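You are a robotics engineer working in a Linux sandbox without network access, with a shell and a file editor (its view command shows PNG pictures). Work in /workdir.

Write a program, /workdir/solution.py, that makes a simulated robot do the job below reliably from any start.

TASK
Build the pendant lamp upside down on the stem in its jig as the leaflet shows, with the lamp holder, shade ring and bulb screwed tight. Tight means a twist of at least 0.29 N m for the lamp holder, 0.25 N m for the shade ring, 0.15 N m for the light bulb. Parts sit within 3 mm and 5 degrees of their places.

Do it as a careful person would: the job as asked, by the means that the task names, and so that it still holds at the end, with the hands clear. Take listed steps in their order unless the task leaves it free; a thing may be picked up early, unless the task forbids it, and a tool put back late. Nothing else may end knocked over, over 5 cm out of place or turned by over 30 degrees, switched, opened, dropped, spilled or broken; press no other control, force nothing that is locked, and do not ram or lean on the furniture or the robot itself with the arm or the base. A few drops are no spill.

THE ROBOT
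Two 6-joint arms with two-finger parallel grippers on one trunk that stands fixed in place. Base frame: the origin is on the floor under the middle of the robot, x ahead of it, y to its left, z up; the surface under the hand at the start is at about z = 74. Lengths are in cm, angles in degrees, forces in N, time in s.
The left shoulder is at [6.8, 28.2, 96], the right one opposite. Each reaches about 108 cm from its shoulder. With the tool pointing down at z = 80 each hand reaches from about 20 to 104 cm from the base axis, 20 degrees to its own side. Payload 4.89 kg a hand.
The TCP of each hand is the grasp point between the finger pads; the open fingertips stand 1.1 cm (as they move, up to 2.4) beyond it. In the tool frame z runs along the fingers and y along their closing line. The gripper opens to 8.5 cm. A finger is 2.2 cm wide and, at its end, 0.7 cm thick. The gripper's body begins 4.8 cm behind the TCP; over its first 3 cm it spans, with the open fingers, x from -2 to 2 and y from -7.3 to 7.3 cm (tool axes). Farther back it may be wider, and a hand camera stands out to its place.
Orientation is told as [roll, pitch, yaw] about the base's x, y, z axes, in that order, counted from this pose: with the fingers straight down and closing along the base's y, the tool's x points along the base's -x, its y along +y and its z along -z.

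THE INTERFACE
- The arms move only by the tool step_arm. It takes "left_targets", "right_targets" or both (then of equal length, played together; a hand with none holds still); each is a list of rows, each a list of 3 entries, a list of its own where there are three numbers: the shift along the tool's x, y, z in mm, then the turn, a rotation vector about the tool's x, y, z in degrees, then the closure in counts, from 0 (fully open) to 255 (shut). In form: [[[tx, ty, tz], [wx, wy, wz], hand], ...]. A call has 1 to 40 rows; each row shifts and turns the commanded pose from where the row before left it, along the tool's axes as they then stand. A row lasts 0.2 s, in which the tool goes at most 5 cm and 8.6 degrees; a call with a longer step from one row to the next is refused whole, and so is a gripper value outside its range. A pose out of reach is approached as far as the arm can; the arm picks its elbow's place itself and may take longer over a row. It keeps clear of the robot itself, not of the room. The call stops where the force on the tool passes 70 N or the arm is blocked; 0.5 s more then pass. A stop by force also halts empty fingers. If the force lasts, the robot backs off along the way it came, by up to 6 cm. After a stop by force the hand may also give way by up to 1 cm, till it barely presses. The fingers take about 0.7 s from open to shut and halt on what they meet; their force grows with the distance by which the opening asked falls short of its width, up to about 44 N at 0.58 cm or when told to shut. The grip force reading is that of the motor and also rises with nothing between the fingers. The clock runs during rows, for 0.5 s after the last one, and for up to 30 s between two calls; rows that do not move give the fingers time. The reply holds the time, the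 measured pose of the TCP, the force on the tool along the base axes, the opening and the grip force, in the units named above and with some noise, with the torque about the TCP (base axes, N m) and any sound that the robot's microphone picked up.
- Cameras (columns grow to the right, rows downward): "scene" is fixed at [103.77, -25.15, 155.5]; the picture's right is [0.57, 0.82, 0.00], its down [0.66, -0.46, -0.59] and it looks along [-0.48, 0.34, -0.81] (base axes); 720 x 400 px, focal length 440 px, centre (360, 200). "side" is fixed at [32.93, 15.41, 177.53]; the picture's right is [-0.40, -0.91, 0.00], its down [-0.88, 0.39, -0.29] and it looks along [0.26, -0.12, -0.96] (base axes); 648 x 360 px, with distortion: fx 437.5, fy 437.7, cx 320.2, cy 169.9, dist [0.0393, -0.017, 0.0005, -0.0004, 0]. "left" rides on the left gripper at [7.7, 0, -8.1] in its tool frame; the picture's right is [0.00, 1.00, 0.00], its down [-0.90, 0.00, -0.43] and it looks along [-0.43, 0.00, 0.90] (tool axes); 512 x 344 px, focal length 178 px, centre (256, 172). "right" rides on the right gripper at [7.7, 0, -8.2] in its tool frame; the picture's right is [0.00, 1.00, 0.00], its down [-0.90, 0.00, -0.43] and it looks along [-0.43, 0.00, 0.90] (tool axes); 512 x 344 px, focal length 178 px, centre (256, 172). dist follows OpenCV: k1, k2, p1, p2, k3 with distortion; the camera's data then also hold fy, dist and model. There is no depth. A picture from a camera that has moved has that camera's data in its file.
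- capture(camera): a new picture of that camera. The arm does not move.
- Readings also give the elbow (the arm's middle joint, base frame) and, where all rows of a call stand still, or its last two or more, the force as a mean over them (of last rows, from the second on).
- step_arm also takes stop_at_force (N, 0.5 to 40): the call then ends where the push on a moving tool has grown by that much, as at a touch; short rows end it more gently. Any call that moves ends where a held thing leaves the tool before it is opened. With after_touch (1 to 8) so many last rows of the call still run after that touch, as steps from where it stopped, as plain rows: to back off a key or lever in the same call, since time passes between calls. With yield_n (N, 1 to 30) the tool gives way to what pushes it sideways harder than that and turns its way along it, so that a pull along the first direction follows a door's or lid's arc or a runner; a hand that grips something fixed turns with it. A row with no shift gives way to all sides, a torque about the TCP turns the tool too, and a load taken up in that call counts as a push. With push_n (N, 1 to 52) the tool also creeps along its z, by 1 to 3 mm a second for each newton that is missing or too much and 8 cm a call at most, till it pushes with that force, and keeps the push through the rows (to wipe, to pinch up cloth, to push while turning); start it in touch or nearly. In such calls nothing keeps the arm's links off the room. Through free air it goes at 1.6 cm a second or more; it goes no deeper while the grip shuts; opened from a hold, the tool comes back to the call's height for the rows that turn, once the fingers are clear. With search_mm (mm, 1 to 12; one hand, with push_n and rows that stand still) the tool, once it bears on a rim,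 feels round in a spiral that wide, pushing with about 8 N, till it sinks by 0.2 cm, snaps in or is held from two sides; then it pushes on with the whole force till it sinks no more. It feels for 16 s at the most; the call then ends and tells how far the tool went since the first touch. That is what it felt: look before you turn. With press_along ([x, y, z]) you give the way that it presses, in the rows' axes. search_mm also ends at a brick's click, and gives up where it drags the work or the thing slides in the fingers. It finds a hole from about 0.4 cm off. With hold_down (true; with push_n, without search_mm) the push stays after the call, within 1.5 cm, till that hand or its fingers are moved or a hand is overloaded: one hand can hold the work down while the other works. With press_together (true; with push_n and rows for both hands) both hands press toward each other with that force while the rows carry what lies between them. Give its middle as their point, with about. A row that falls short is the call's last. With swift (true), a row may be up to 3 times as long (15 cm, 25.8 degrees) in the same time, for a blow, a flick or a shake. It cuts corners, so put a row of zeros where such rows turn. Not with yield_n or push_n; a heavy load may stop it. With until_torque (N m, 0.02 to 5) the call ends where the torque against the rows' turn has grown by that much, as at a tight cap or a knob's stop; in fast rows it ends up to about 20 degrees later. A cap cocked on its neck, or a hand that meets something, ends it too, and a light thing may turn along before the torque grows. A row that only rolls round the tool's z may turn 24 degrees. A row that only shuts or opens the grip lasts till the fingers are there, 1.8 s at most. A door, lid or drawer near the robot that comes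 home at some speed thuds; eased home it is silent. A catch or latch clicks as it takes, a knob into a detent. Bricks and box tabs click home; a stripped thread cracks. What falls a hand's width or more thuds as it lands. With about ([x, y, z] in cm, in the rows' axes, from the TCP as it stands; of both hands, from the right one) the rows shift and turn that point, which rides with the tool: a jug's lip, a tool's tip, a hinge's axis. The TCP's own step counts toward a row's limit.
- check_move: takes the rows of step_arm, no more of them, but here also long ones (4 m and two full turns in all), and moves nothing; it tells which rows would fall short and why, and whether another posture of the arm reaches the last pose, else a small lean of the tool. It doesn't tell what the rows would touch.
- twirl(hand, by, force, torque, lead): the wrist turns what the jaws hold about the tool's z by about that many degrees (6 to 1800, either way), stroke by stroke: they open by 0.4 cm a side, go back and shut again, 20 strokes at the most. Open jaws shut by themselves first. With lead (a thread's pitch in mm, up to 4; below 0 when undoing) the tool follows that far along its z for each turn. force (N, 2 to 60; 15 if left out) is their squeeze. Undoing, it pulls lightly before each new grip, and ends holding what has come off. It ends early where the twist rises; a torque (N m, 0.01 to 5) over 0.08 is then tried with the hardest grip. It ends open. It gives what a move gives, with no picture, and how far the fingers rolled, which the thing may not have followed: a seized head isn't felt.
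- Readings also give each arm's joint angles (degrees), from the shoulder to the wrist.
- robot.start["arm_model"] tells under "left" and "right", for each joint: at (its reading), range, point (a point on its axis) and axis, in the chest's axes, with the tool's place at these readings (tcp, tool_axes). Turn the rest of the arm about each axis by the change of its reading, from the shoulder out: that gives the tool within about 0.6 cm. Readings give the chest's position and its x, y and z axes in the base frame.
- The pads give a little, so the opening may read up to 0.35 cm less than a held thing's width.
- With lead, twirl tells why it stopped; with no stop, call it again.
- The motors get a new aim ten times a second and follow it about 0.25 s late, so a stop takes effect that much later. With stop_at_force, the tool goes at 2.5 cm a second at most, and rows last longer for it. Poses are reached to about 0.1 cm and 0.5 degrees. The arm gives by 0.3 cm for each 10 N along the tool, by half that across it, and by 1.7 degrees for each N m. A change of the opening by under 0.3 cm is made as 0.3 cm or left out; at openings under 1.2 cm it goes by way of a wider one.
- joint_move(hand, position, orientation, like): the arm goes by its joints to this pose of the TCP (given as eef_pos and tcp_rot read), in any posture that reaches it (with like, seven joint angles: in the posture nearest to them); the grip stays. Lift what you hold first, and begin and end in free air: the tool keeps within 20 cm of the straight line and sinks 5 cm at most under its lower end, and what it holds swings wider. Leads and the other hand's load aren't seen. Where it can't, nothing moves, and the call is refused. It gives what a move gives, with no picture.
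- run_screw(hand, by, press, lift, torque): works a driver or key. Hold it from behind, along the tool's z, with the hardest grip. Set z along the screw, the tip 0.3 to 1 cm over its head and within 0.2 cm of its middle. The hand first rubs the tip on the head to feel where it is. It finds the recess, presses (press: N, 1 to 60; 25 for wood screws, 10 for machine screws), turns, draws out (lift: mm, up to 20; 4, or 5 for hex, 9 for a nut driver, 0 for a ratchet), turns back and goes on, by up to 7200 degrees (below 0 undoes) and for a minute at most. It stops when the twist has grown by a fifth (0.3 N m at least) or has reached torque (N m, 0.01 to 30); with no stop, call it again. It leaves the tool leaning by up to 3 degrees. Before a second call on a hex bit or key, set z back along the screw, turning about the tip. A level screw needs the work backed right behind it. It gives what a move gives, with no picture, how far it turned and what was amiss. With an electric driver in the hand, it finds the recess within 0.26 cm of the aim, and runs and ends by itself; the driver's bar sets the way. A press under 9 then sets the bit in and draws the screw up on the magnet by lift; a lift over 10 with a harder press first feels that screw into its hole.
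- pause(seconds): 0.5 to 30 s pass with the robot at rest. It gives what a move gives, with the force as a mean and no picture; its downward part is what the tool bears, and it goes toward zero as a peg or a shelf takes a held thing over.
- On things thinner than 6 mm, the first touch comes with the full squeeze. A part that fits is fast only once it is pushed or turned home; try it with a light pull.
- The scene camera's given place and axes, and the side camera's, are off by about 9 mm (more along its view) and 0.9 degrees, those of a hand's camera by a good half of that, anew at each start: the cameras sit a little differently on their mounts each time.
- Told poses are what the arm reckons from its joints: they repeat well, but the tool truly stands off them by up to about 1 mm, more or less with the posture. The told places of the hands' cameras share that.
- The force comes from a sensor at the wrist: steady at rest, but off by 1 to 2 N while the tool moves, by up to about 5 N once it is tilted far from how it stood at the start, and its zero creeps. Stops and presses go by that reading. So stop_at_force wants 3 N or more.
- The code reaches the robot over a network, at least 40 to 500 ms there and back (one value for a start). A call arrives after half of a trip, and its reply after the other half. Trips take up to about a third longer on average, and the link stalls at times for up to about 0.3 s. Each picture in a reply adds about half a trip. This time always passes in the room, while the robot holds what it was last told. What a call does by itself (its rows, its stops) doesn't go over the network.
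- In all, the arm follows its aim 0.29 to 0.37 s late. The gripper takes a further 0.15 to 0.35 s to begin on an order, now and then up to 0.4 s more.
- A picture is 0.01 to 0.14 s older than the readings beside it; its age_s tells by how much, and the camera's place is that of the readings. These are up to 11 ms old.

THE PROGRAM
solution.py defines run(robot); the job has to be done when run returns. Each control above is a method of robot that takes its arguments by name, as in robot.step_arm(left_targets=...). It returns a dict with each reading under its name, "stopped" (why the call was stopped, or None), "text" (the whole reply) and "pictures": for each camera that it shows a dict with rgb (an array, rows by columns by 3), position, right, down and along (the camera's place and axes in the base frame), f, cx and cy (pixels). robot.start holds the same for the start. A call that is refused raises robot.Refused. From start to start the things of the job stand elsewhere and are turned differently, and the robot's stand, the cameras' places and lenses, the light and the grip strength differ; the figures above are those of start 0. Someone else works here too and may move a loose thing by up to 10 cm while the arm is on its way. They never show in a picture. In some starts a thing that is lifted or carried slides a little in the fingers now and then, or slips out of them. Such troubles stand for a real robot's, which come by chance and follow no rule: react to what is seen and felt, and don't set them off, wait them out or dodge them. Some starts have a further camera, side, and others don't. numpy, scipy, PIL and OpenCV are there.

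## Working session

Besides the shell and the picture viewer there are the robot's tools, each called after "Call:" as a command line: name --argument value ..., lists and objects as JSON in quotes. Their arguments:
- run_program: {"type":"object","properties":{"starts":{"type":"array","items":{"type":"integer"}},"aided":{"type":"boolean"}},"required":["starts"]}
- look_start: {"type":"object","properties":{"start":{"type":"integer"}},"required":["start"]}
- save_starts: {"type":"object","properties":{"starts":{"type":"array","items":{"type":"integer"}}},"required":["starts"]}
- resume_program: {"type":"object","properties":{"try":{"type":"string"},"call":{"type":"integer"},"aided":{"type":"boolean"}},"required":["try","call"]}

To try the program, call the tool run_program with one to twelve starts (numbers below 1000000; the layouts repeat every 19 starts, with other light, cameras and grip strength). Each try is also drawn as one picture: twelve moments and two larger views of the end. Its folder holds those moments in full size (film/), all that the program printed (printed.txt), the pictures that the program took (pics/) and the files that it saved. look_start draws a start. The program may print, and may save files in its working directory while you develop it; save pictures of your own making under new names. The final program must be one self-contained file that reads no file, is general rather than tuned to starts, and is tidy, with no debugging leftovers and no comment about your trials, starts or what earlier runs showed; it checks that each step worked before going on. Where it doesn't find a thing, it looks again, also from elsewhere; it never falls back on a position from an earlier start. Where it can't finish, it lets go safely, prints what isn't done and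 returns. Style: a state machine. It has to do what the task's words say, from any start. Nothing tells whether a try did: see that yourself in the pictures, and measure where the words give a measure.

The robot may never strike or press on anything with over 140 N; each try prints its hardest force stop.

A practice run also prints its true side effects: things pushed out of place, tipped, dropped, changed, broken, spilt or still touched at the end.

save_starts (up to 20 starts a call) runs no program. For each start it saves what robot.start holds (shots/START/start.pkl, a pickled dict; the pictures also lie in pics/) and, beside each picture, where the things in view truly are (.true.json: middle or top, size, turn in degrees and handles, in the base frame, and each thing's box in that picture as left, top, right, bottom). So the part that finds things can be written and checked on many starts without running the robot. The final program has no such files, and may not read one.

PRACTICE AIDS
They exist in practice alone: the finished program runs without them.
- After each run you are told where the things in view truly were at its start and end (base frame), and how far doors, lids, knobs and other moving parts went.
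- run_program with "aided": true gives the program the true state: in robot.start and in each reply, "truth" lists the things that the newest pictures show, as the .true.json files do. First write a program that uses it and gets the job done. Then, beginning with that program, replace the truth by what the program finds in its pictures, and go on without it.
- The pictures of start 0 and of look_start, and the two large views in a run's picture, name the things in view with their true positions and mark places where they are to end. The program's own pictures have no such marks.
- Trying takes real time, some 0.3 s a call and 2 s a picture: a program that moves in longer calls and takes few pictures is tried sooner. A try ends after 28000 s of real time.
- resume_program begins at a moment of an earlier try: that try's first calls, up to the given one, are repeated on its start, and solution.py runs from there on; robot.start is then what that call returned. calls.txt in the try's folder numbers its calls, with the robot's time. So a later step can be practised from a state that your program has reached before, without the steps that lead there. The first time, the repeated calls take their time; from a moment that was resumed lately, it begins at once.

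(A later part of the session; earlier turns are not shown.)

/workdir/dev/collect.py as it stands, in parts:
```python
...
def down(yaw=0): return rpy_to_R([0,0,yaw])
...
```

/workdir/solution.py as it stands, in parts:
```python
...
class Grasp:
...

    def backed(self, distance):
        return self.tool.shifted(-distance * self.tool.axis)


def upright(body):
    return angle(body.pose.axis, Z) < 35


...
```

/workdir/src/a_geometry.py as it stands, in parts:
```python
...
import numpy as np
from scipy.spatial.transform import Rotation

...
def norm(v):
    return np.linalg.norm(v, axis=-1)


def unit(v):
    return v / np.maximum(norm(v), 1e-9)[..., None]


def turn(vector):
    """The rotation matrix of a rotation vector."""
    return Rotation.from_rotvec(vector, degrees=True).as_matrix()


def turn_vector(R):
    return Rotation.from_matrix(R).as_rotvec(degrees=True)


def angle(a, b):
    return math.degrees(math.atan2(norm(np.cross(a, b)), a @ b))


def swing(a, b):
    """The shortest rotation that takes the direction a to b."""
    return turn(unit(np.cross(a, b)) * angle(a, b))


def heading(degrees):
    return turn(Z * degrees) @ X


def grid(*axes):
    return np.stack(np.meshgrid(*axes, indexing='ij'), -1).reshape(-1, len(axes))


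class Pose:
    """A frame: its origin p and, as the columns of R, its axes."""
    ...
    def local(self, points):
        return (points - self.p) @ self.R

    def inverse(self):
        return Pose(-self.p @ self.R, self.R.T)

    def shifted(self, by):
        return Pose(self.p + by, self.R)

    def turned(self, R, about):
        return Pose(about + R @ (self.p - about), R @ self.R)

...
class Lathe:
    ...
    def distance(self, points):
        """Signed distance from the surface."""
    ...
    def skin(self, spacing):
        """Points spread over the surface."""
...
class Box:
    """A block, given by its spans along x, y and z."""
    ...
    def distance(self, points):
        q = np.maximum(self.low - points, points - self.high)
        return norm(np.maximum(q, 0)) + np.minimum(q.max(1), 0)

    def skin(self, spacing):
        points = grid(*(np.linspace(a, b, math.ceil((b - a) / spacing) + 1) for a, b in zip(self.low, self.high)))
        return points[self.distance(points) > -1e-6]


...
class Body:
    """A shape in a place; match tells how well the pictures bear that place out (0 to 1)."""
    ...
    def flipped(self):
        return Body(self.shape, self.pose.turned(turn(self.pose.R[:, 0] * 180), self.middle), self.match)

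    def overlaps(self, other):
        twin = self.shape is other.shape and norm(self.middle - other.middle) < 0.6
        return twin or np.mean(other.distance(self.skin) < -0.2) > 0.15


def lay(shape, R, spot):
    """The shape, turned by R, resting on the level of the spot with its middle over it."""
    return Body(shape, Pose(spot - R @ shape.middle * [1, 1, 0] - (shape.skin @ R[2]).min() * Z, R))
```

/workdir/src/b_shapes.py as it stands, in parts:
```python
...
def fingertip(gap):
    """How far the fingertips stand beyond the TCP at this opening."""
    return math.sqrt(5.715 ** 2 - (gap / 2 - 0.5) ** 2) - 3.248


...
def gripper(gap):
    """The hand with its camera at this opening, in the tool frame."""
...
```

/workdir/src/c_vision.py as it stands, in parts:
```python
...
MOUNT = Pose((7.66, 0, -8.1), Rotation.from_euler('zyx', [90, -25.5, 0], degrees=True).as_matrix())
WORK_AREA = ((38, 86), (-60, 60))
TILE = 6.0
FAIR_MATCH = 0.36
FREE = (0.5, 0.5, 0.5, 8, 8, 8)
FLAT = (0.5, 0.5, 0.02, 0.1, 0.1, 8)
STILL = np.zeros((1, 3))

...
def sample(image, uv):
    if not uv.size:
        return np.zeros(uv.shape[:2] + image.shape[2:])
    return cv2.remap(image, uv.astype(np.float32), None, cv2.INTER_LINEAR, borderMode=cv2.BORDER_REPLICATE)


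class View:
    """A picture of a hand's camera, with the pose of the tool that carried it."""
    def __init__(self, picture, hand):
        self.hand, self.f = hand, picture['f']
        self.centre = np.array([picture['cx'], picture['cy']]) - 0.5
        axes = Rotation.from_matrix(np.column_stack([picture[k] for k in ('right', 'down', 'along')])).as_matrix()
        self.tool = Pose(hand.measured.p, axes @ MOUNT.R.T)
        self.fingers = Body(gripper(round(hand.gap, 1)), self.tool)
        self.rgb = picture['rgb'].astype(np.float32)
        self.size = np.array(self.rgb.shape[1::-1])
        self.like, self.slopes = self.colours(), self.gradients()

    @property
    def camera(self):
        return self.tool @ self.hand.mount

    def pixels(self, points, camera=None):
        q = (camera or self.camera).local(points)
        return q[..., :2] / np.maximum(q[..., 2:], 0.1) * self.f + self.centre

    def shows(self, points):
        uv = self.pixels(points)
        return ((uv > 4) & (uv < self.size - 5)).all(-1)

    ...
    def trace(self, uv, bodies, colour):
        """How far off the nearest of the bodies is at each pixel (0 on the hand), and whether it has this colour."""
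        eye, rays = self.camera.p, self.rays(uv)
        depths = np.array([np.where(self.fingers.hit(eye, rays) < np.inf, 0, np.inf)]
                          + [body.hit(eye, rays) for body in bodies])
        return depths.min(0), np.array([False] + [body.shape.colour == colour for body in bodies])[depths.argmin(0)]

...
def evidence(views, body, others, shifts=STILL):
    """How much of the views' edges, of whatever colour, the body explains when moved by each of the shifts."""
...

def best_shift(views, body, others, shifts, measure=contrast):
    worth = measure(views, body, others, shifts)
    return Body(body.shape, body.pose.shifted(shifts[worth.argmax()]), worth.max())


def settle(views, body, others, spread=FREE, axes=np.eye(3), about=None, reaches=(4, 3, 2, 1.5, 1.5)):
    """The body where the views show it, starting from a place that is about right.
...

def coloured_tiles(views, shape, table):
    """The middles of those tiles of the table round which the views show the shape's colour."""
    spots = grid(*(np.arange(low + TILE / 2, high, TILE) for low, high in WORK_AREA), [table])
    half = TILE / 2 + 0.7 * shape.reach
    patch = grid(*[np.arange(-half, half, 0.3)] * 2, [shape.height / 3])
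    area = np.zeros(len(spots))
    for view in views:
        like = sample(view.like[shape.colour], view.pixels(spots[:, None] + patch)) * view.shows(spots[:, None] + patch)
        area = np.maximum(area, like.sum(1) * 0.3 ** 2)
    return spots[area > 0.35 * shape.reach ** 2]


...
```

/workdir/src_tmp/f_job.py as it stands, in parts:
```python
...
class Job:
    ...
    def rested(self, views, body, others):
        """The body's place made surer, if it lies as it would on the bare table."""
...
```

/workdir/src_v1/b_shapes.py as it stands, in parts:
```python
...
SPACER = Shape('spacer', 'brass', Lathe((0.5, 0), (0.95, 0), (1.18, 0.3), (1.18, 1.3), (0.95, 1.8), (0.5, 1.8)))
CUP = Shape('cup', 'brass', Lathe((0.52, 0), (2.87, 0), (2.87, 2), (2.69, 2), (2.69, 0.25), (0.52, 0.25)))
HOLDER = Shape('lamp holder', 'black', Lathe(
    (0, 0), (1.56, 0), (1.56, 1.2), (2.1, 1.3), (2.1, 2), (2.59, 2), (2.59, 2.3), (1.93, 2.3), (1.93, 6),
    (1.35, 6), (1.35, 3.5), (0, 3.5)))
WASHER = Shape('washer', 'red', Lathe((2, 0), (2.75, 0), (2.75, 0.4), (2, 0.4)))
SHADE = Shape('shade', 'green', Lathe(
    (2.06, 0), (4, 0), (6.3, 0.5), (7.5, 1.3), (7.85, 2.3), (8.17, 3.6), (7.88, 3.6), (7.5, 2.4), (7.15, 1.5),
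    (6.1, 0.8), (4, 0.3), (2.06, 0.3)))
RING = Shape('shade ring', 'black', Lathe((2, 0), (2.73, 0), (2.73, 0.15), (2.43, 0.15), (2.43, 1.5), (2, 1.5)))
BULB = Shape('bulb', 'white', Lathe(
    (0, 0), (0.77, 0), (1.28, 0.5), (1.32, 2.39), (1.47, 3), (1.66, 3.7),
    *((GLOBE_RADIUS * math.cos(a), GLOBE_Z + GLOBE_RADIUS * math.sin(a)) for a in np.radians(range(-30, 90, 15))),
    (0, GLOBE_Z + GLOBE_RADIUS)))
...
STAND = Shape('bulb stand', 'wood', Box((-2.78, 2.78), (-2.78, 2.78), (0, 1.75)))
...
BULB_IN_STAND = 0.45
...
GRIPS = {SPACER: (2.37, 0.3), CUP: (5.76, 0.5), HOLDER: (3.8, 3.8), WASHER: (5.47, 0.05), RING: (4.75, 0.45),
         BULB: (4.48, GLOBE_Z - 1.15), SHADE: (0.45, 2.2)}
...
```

```bash
cd /workdir; python3 - <<'E'
s=open('/workdir/src/c_vision.py').read()
a=s.index('def coloured_tiles')
s=s[:a]+'''def rested(views, body, others, table):
    """The body's place made surer, if it lies as it would on the bare table."""
    rest = min(RESTS[body.shape], key=lambda tilt: abs(tilt - body.tilt))
    gap = body.skin[:, 2].min() - table
    if abs(body.tilt - rest) < 10 and gap < 0.4:
        R = turn(unit(np.cross(Z, body.pose.axis)) * (rest - body.tilt)) @ body.pose.R
        flat = settle(views, lay(body.shape, R, np.r_[body.middle[:2], table]), others, FLAT)
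        if flat.match > body.match - 0.12:
            return flat
    return Body(body.shape, body.pose.shifted(max(0, -gap) * Z), body.match)


def borne_out(views, body, others):
    """Whether the views show the body where it is thought to be."""
    found = settle(views, body, others, TIGHT)
    return found.match > FAIR_MATCH and norm(found.middle - body.middle) < 0.4


def in_fingers(view, held, others):
    """Where the view shows a held body, which may have slid or turned between the pads."""
    axes, pads = view.tool.R, view.tool(Z * (fingertip(view.gap) - 0.8))
    across = np.arange(-0.9, 0.91, 0.15)
    shifts, sideways = grid(across, [0], across) @ axes.T, np.cross(axes[:, 1], held.pose.axis)
    turns = [turn(a * axes[:, 1] + b * sideways) for a in (0, -6, 6, -12, 12, -20, 20)
             for b in ((0, -6, 6) if held.shape is BULB else (0,))]
    guesses = [best_shift([view], Body(held.shape, held.pose.turned(R, pads)), others, shifts, evidence) for R in turns]
    spread = {SHADE: (0.3, 0.2, 0.3, 3, 5, 3), BULB: (0.3, 0.03, 0.3, 5, 5, 5)}.get(held.shape, (0.3, 0.03, 0.3, 0.5, 5, 0.5))
    fits = [settle([view], guess, others, spread, axes, pads, (3, 2, 1.5, 1.5)) for guess in [held, *best(guesses, 4)]]

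    def worth(body):
        slide = math.hypot(norm(body.pose(held.pose.local(pads)) - pads) / 0.5, angle(body.pose.axis, held.pose.axis) / 10)
        return max(0, evidence([view], body, others)[0]) * (1.05 if body is held else 1 - 0.07 * slide)

    return max([held, *fits], key=worth)


def coloured_tiles(views, shape, table):
    """The middles of those tiles of the table round which the views show the shape's colour."""
    spots = grid(*(np.arange(low + TILE / 2, high, TILE) for low, high in WORK_AREA), [table])
    half = TILE / 2 + 0.7 * shape.reach
    patches = spots[:, None] + grid(*[np.arange(-half, half, 0.3)] * 2, [shape.height / 3])
    areas = [(sample(view.like[shape.colour], view.pixels(patches)) * view.shows(patches)).sum(1) * 0.3 ** 2
             for view in views]
    return spots[np.max(areas, 0) > 0.35 * shape.reach ** 2]


def find_on_table(views, shape, attitudes, others, table, heights=(0,), spread=FREE):
    """The shape where it best fits the views, lying in one of the attitudes; None if it fits nowhere."""
    across = np.arange(-TILE / 2, TILE / 2 + 0.01, 0.3)
    shifts, guesses, tried = grid(across, across, heights), [], []
    for spot, R in itertools.product(coloured_tiles(views, shape, table), attitudes):
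        guesses.append(best_shift(views, lay(shape, R, spot), others, shifts))
    for guess in best(guesses):
        if len(tried) == 4 or guess.match < 0.15:
            break
        twin = any(norm(guess.middle - b.middle) < 1.5 and angle(guess.pose.axis, b.pose.axis) < 50 for b in tried)
        if not twin and not any(guess.overlaps(other) for other in others):
            tried.append(settle(views, guess, others, spread))
    return next((body for body in best(tried) if body.match > FAIR_MATCH), None)


def stray_colour(views, shape, others, table):
    """Places on or over the table where the views agree on the shape's colour and no known body accounts for it."""
    axes = [np.arange(low, high, CELL) for low, high in (*WORK_AREA, (table + 0.3, table + 16))]
    cells = grid(*axes)
    votes = np.zeros(len(cells))
    for view in views:
        pixels = grid(np.arange(view.size[1]), np.arange(view.size[0]))[:, ::-1]
        depth, alike = (a.reshape(view.size[::-1]) for a in view.trace(pixels, others, shape.colour))
        depth[cv2.dilate((alike | (depth == 0)).astype(np.uint8), np.ones((5, 5))) > 0] = 0
        u, v = view.pixels(cells).round().clip(0, view.size - 1).astype(int).T
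        shown = view.shows(cells) & (norm(cells - view.camera.p) < depth[v, u])
        votes += shown * (cv2.GaussianBlur(view.like[shape.colour], (0, 0), 1)[v, u] - 0.5)
    votes = np.maximum(votes - 0.5, 0) ** 2
    mass = gaussian_filter(votes.reshape([len(a) for a in axes]), 0.5 * shape.reach / CELL, mode='constant').ravel()
    spots = []
    while len(spots) < 6 and mass.max() > 1e-3:
        away = norm(cells - cells[mass.argmax()])
        near = away < 1.3 * shape.reach + 0.5
        spots.append(np.average(cells[near], 0, votes[near] + 1e-6))
        mass[away < 2 * shape.reach + 1] = 0
    return spots


def find_near(views, shape, spot, others, guesses=()):
    """The shape, turned in any way, about a spot that close views show; None if it is not there."""
    across = np.linspace(-1, 1, 13) * (1.2 + 0.45 * shape.reach)
    shifts = grid(across, across, across)
    turns = [turn(Z * bearing) @ turn(Y * tilt) for tilt in range(0, 91 if shape in REVERSIBLE else 181, 18)
             for bearing in np.linspace(0, 360, 1 + int(14 * math.sin(math.radians(tilt))), endpoint=False)]
    rough = [best_shift(views, Body(shape, Pose(spot - R @ shape.middle, R)), others, shifts) for R in turns]
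    fits = [settle(views, best_shift(views, guess, others, shifts / 5), others, LOOSE, reaches=(6, 5, 4, 3, 2, 1.5, 1.5))
            for guess in best(rough, 10)]
    fits += [settle(views, guess, others) for guess in [*guesses, *(body.flipped() for body in best(fits, 3))]]
    fits = [body for body in fits if body.match > GOOD_MATCH and not any(body.overlaps(other) for other in others)]
    return max(fits, key=lambda body: evidence(views, body, others)[0], default=None)
'''
s=s.replace('''def best_shift(''','''def best(bodies, count=None):
    return sorted(bodies, key=lambda body: -body.match)[:count]


def best_shift(''')
s=s.replace('''TILE = 6.0
FAIR_MATCH = 0.36
FREE = (0.5, 0.5, 0.5, 8, 8, 8)
FLAT = (0.5, 0.5, 0.02, 0.1, 0.1, 8)
''','''TILE, CELL = 6.0, 0.7
FAIR_MATCH, GOOD_MATCH = 0.36, 0.42

# How far a body may lie off a guess along x, y and z, and how far turned about them.
LOOSE = (1, 1, 1, 20, 20, 20)
FREE = (0.5, 0.5, 0.5, 8, 8, 8)
FLAT = (0.5, 0.5, 0.02, 0.1, 0.1, 8)
TIGHT = (0.1, 0.1, 0.1, 1, 1, 1)
''')
s=s.replace("self.hand, self.f = hand, picture['f']","self.hand, self.gap, self.f = hand, hand.gap, picture['f']")
open('/workdir/src/c_vision.py','w').write(s)
s=open('/workdir/src/a_geometry.py').read()
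s=s.replace("from scipy.spatial.transform","from scipy.ndimage import gaussian_filter\nfrom scipy.spatial.transform")
s=s.replace('''    def turned(self, R, about):''','''    def backed(self, distance):
        return self.shifted(-distance * self.axis)

    def at_height(self, z):
        return Pose((*self.p[:2], z), self.R)

    def turned(self, R, about):''')
s=s.replace('''def heading(degrees):
    return turn(Z * degrees) @ X


''','')
s=s.replace('''    @property
    def axis(self):''','''    def near(self, other, distance, degrees):
        return norm(self.p - other.p) < distance and np.sum(self.R * other.R) > 1 + 2 * math.cos(math.radians(degrees))

    @property
    def axis(self):''')
open('/workdir/src/a_geometry.py','w').write(s)
E
cat > src/d_hand.py <<'E'

# --------------------------------------------------------------------- hands

DOWN = np.diag([-1.0, 1.0, -1.0])
WIDE = 8.5
MAX_YAW = 120
HOUSING = 6 * np.unique(unit(Box(*[(-2.4, 2.4)] * 3).skin(0.8)), axis=0)  # of a joint of the wrist


class Trouble(Exception):
    """A step did not go as it should."""


def attitude(yaw, lean=(0, 0, 0)):
    """The tool pointing down, turned about the vertical by yaw and then leant over."""
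    return turn(lean) @ turn(Z * yaw) @ DOWN


def yaw_of(pose):
    flat = swing(pose.axis, -Z) @ pose.R @ DOWN
    return math.degrees(math.atan2(flat[1, 0], flat[0, 0]))


def between(a, b, pace, spin=8.0):
    """Even steps from a to b that never take the wrist past the ends of its roll."""
    start, end = (np.r_[pose.p, yaw_of(pose), turn_vector(swing(-Z, pose.axis))] for pose in (a, b))
    way = end - start
    count = math.ceil(max(norm(way[:3]) / pace, (abs(way[3]) + norm(way[4:])) / spin, 1))
    return [Pose(q[:3], attitude(q[3], q[4:])) for q in np.linspace(start, end, count + 1)[1:]]


def through(poses, pace, spin=8.0):
    return [pose for a, b in itertools.pairwise(poses) for pose in between(a, b, pace, spin)]


class Hand:
    """An arm with its gripper and camera."""

    def __init__(self, robot, side):
        self.robot, self.side = robot, side
        self.sign = 1 if side == 'left' else -1
        self.mount = MOUNT  # the camera in the tool frame
        self.jig = None     # the jig's pose as this arm reckons it
        self.load = None    # a held body in the tool frame
        self.read(robot.start)
        self.aim, self.opening = self.measured, self.gap

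    def read(self, reply):
        rotation = Rotation.from_euler('xyz', reply[self.side + '_tcp_rot'], degrees=True)
        self.measured = Pose(reply[self.side + '_eef_pos'], rotation.as_matrix() @ DOWN)
        self.gap = reply[self.side + '_finger_gap']
        self.torque = reply[self.side + '_ft_torque'][2]

    @property
    def held(self):
        """The load in the base frame."""
        return Body(self.load.shape, self.measured @ self.load.pose)

    def hull(self, tool, gap):
        """Points on the gripper and on the wrist, with the tool at this pose."""
        last = tool(-24.2 * Z)
        across = unit(np.cross(Z, last - (6.8, 28.2 * self.sign, 0)))
        middle = last + 10 * unit(np.cross(across, tool.axis))
        joints = np.array([last, (last + middle) / 2, *(middle + s * self.sign * across for s in (0, 6.3, 12.7))])
        return np.concatenate([tool(gripper(round(min(gap, WIDE), 1)).skin), *(joints[:, None] + HOUSING)])

    def rows(self, poses):
        closure = int(np.clip(round(255 * (1 - self.opening / WIDE)), 0, 255))
        steps = [a.inverse() @ b for a, b in itertools.pairwise([self.aim, *poses])]
        return {self.side + '_targets': [[(10 * step.p).round(4).tolist(), turn_vector(step.R).round(4).tolist(), closure]
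                                         for step in steps]}

    def reaches(self, *poses):
        reply = self.robot.check_move(**self.rows(through([self.aim, *poses], 25, 60)))
        return 'fall short' not in reply['text']

    def play(self, poses, **options):
        """Runs through the poses, one a row; returns why it was stopped, or an empty text."""
        for first in range(0, len(poses), 40):
            part = poses[first:first + 40]
            reply = self.robot.step_arm(**self.rows(part), **options)
            self.read(reply)
            stopped = reply['stopped'] or ''
            self.aim = self.measured if stopped or 'push_n' in options else part[-1]
            if self.load and ('left the tool' in stopped or self.gap < self.opening + 0.1):
                name, self.load = self.load.shape.name, None
                raise Trouble(f'the {name} has slipped out of the fingers')
            if stopped:
                return stopped
        return ''

    def press(self, poses, force, **options):
        """Runs through the poses while pushing straight down."""
        return self.play(poses, push_n=force, press_along=(-self.aim.R[2]).tolist(), **options)

    def go(self, *poses, pace=4.0):
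        """Moves through free air and makes up for what the arm ends off the last pose."""
        goal = poses[-1]
        for _ in range(3):
            stopped = self.play(through([self.aim, *poses], pace) + [goal])
            if stopped:
                raise Trouble(f'the {self.side} hand was {stopped}')
            if self.measured.near(goal, 0.17, 0.9):
                return
            self.aim, poses = self.measured, [goal]
        if not self.measured.near(goal, 0.5, 4):
            raise Trouble(f'the {self.side} hand does not get where it should')

    def feel(self, goal, force, pace):
        """Moves toward the goal; True if it touches something on the way."""
        stopped = self.play(between(self.aim, goal, pace), stop_at_force=force)
        if stopped and 'as much as was asked' not in stopped:
            raise Trouble(f'the {self.side} hand was {stopped}')
        return bool(stopped)

    def grip(self, opening):
        self.opening = min(opening, WIDE)
        self.play([self.aim])

    def take(self, body, width):
        """Shuts the fingers on the body, gently if it is the bulb, and checks that they hold it."""
        self.grip(width - 0.45 if body.shape is BULB else 0)
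        if not -0.33 < self.gap - width < 0.3 or self.gap < self.opening + 0.15:
            raise Trouble(f'the fingers did not close on the {body.shape.name}')
        self.load = Body(body.shape, self.measured.inverse() @ body.pose)

    def release(self):
        """Opens the fingers a little; returns what they held."""
        body, self.load = self.held, None
        self.grip(self.gap + PLAYS[1])
        self.aim = self.measured
        return body

    def look(self):
        return View(self.robot.capture(camera=self.side)['pictures'][self.side], self)
E
cat > src/e_plan.py <<'E'


# ------------------------------------------------------------------ planning

MAX_LEAN = 62
PLAYS = (2.2, 1.3, 0.8)  # by how much the fingers may open wider than a part, the roomiest first
STANDOFF = 9.0           # from where the hand comes in along its axis, and how far it draws back


@dataclass
class Hold:
    """A way to hold a part; load is the part in the tool frame."""
    load: Body
    width: float
    cost: float


@dataclass
class Grasp:
    tool: Pose
    hold: Hold
    opening: float
    cost: float


def slant(load):
    """How far the tool has to lean for its load to stand upright."""
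    return angle(load.pose.axis, -Z)


def poise(load, tilt):
    """The attitude of the tool that gives its load this tilt with the least lean; None if even that is too much."""
    if abs(slant(load) - tilt) > MAX_LEAN:
        return None
    axis, tilt = load.pose.axis, math.radians(tilt)
    return DOWN @ swing(math.cos(tilt) * axis + math.sin(tilt) * unit(axis[2] * axis - Z), -Z)


def ground_clearance(load, width, R):
    """How far the hand, in this attitude, stays above the lowest point of its load."""
    return (gripper(round(width, 1)).skin @ R[2]).min() - (load.skin @ R[2]).min()


@lru_cache(maxsize=None)
def holds(shape, tilt=None):
    """The holds from which a part can be put down at this tilt or, with none, built in; the best first."""
    grips, found = GRIPS[shape], []
    for grip, side, pitch in itertools.product(grips, (1, -1), range(-170, 181, 10)):
        pads = Pose((0, side * grip.radius, grip.height), turn(-X * side * grip.lean) @ turn(Y * pitch) @ DOWN)
        for aside, depth in itertools.product((0, 0.6, -0.6, 0.95, -0.95), {grip.depth, max(0.15, grip.depth / 2)}):
            load = Body(shape, (pads @ Pose((aside, 0, depth - fingertip(grip.width)))).inverse())
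            R = poise(load, tilt or 0)
            if R is None or side < 0 and not grip.radius or tilt is None and (grip != grips[0] or aside or abs(pitch) > 10):
                continue
            wider = [load.pose(other.height * Z) for other in grips if other.width > grip.width and not grip.radius]
            if any(abs(x) < 1.3 and z < fingertip(grip.width) + 0.1 for x, _, z in wider):
                continue
            floor = STAND.height - BULB_IN_STAND + 0.3 if shape is BULB and not tilt else -0.15
            inside = -load.distance(gripper(round(grip.width, 1)).skin).min()
            if ground_clearance(load, grip.width, R) > floor and inside < 0.2:
                awkward = angle(R[:, 2], -Z) / (10 if tilt is None else 40) + 2 * (grip != grips[0])
                found.append(Hold(load, grip.width, awkward + 2 * abs(aside) + 2 * (1 - depth / grip.depth)))
    return sorted(found, key=lambda hold: hold.cost)


class Bench:
    """What is known of the table and of what stands on it."""

    def __init__(self):
        self.table = 74.0
        self.back = 77.0  # the leaflet, which leans away, stands behind this x
        self.jig = self.stand = self.rails = None
        self.loose, self.built = [], []

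    def others(self, *skipped):
        bodies = [self.jig, self.stand, self.rails, *self.loose, *self.built]
        return [body for body in bodies if body and body not in skipped]

    def add(self, part):
        self.loose.append(part)
        self.back = max(self.back, part.skin[:, 0].max() + 1)

    def leaflet(self, x):
        """The height under which the leaflet may be met at this x."""
        return self.table + (x - self.back) * 4 / 3

    def room(self, points, bodies):
        """How near the points come to the bodies or to the leaflet; negative if they are in these or in the table."""
        if points[:, 2].min() < self.table - 0.1:
            return -1.0
        leaflet = 0.6 * (points[:, 2] - self.leaflet(points[:, 0])).min()
        return min([leaflet] + [body.distance(points, 2.0).min() for body in bodies])

    def working_room(self, hand, tool, opening, bodies):
        """The least room round the open hand on its way from above to the standoff and from there in to a pose."""
        room = math.inf
        for back, up, gap in ((0, 0, opening), (1.5, 0, opening), (4, 0, opening), (6.5, 0, opening),
                              (STANDOFF, 0, WIDE), (STANDOFF, 3, WIDE), (STANDOFF, 7, WIDE)):
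            room = min(room, self.room(hand.hull(tool.backed(back).shifted(up * Z), gap), bodies))
            if room < -0.05:
                break
        return room

    def fitted(self, hand, part, hold, tool, bodies):
        """The grasp with the opening that suits it best; None if there is no room for it."""
        lean = angle(tool.axis, -Z)
        if lean > MAX_LEAN or abs(yaw_of(tool)) > MAX_YAW + 5 or self.room(hand.hull(tool, hold.width), bodies) < -0.1:
            return None
        options = []
        for play in PLAYS:
            opening = hold.width + play
            if part.distance(tool(gripper(round(opening, 1)).skin)).min() > 0.2:
                room = self.working_room(hand, tool, opening, bodies)
                cost = hold.cost + abs(yaw_of(tool)) / 100 + lean / 40 + 4 * max(0, 1 - room) + 1.5 * (PLAYS[0] - play)
                options += [Grasp(tool, hold, opening, cost)] if room > 0 else []
                if room > 1:
                    break
        return min(options, key=lambda grasp: grasp.cost, default=None)

    def grasps(self, hand, part, choice, shunned=(), spins=range(0, 360, 10), more=()):
        """The grasps of the part in the chosen holds that leave the hand room, the best first."""
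        frames, bodies, queue = [], self.others(part) + list(more), []
        for body in (part, part.flipped()) if part.shape in REVERSIBLE else (part,):
            axis = body.pose.axis
            level = unit(np.cross(Z, axis)) if abs(axis[2]) < 0.9999 else Y
            R = np.column_stack([np.cross(level, axis), unit(level - level @ axis * axis), axis])
            frames += [Pose(body.pose.p, R @ turn(Z * spin)) for spin in spins]
        for hold in choice:
            while queue and queue[0].cost <= hold.cost:
                grasp = queue.pop(0)
                if not any(grasp.tool.near(tool, 2, 25) for tool in shunned):
                    yield grasp
            tools = (frame @ hold.load.pose.inverse() for frame in frames)
            queue += filter(None, (self.fitted(hand, part, hold, tool, bodies) for tool in tools))
            queue.sort(key=lambda grasp: grasp.cost)
        yield from (grasp for grasp in queue if not any(grasp.tool.near(tool, 2, 25) for tool in shunned))

    def route(self, hand, goal, pace):
        """Waypoints to the goal. An empty hand keeps high; a load goes no higher than the things on its way ask for."""
        def cells(points):
            return tuple(np.clip(2 * (points[:, :2] + (0, 100)), 0, (259, 399)).astype(int).T)

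        floor, margin = (0, 1.5) if hand.load else (5, 3.5)
        relief = np.full((260, 400), self.table + floor)
        for body in self.others():
            np.maximum.at(relief, cells(body.skin), body.skin[:, 2])
        relief = cv2.dilate(relief, cv2.getStructuringElement(cv2.MORPH_ELLIPSE, (7, 7)))
        relief = np.maximum(relief, self.leaflet(np.arange(260)[:, None] / 2))
        way, heights = [hand.aim, *between(hand.aim, goal.at_height(hand.aim.p[2]), pace)], []
        for pose in way:
            points = np.r_[hand.hull(pose, hand.gap), pose(hand.load.skin if hand.load else np.empty((0, 3)))]
            heights.append(pose.p[2] + margin + (relief[cells(points)] - points[:, 2]).max())
        heights = maximum_filter1d(heights, 3)
        rise = np.maximum.accumulate(np.maximum(heights, hand.aim.p[2]))
        fall = np.maximum.accumulate(np.maximum(heights, goal.p[2])[::-1])[::-1]
        return [pose.at_height(z) for pose, z in zip(way, np.minimum(rise, fall))] + [goal]

    def free_spots(self, body, views):
        """Bare places on the table for the body, away from the jig, the nearest first."""
        centre, radius = self.jig.pose.p, body.shape.reach + 2.5
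        spots = grid(np.arange(-14, 11, 3.0), np.arange(-45, 46, 3.0), [0]) + centre
        disc = grid(*[np.linspace(-radius, radius, 15)] * 2, [0])
        disc = disc[norm(disc) <= radius]
        for spot in sorted(spots, key=lambda spot: norm(spot - body.middle)):
            patch = spot + disc
            if norm(spot - centre) < 17 + radius / 2 or self.room(patch + 0.5 * Z, self.others(body)) < 0.5:
                continue
            bare = [sample(view.like['table'], view.pixels(patch[None]))[0] * view.shows(patch) for view in views]
            if np.max(bare, 0).mean() > 0.7:
                yield spot
E
sed -i 's/from scipy.ndimage import gaussian_filter/from scipy.ndimage import gaussian_filter, maximum_filter1d/' src/a_geometry.py
cat > dev/t8.py <<'E'
from lg import *
import time
print(len(gripper(5.0).skin),len(HOUSING))
for sh in (SPACER,CUP,HOLDER,WASHER,SHADE,RING,BULB):
    for tilt in (None,0,*ON_EDGE.get(sh,()),*[r for r in RESTS[sh] if r]):
        t=time.time(); H=holds(sh,tilt); s=[round(slant(h.load)) for h in H]
        print(sh.name,tilt,len(H),'%.1fs'%(time.time()-t),'slants',min(s,default=0),max(s,default=0),'widths',{h.width for h in H},'best',H and (H[0].load.middle,H[0].cost))
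E
cd dev; OMP_NUM_THREADS=1 timeout 300 python3 t8.py
```

```text
2048 218
spacer None 6 0.0s slants 0 10 widths {2.37} best (array([-0.02,  0.  ,  1.83]), 0.0)
spacer 0 80 0.1s slants 0 60 widths {2.37} best (array([-0.02,  0.  ,  1.83]), 0.0)
spacer 90 192 0.1s slants 30 150 widths {2.37} best (array([0.  , 0.  , 1.85]), 3.7042558781502156e-23)
cup None 6 0.0s slants 0 10 widths {5.76} best (array([0.  , 0.  , 1.45]), 0.0)
cup 0 93 0.1s slants 0 60 widths {5.76} best (array([0.  , 0.  , 1.45]), 0.0)
cup 70 242 0.2s slants 10 130 widths {5.76} best (array([0.19, 0.  , 1.32]), 4.413906298050158e-24)
cup 90 240 0.2s slants 30 150 widths {5.76} best (array([0.2 , 0.  , 1.25]), 3.7042558781502156e-23)
cup 180 67 0.1s slants 120 180 widths {5.76} best (array([-0.  ,  0.  ,  1.05]), 2.1482471195806635e-23)
lamp holder None 6 0.1s slants 0 10 widths {3.8} best (array([0.  , 0.  , 3.09]), 0.0)
lamp holder 0 250 0.2s slants 0 60 widths {3.8, 5.15} best (array([0.  , 0.  , 3.09]), 0.0)
lamp holder 100 449 0.4s slants 40 160 widths {3.8, 5.15} best (array([1.97, 0.  , 0.75]), 0.0)
lamp holder 180 137 0.2s slants 120 180 widths {3.8, 5.15} best (array([ 1.  ,  0.  , -0.04]), 1.7499999999999996)
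washer None 3 0.0s slants 0 10 widths {5.47} best (array([-0.01,  0.  ,  1.86]), 0.0)
washer 0 65 0.1s slants 0 60 widths {1.0, 5.47} best (array([-0.01,  0.  ,  1.86]), 0.0)
shade None 12 0.1s slants 10 14 widths {0.45} best (array([ 0.  , -7.6 ,  4.22]), 0.9999999999999997)
shade 0 232 0.2s slants 10 61 widths {0.45} best (array([ 0.  , -7.6 ,  4.22]), 0.24999999999999992)
shade ring None 6 0.1s slants 0 10 widths {4.75} best (array([-0.01,  0.  ,  1.85]), 0.0)
shade ring 0 256 0.3s slants 0 60 widths {0.7, 4.75} best (array([-0.01,  0.  ,  1.85]), 0.0)
shade ring 65 751 0.5s slants 10 120 widths {0.7, 4.75, 5.35} best (array([0.12, 0.  , 1.81]), 0.6250000000000002)
shade ring 102 705 0.5s slants 40 160 widths {0.7, 4.75, 5.35} best (array([0.8 , 0.  , 1.63]), 1.25)
shade ring 180 155 0.3s slants 120 180 widths {0.7, 5.35} best (array([0.01, 0.  , 2.01]), 2.0)
bulb None 6 0.1s slants 0 10 widths {4.48} best (array([-0.02,  0.  ,  2.68]), 0.0)
bulb 0 125 0.2s slants 0 60 widths {4.48} best (array([-0.02,  0.  ,  2.68]), 0.0)
bulb 79.7 357 0.5s slants 20 140 widths {2.6, 4.48} best (array([1.6 , 0.  , 1.34]), 0.007499999999999843)
```

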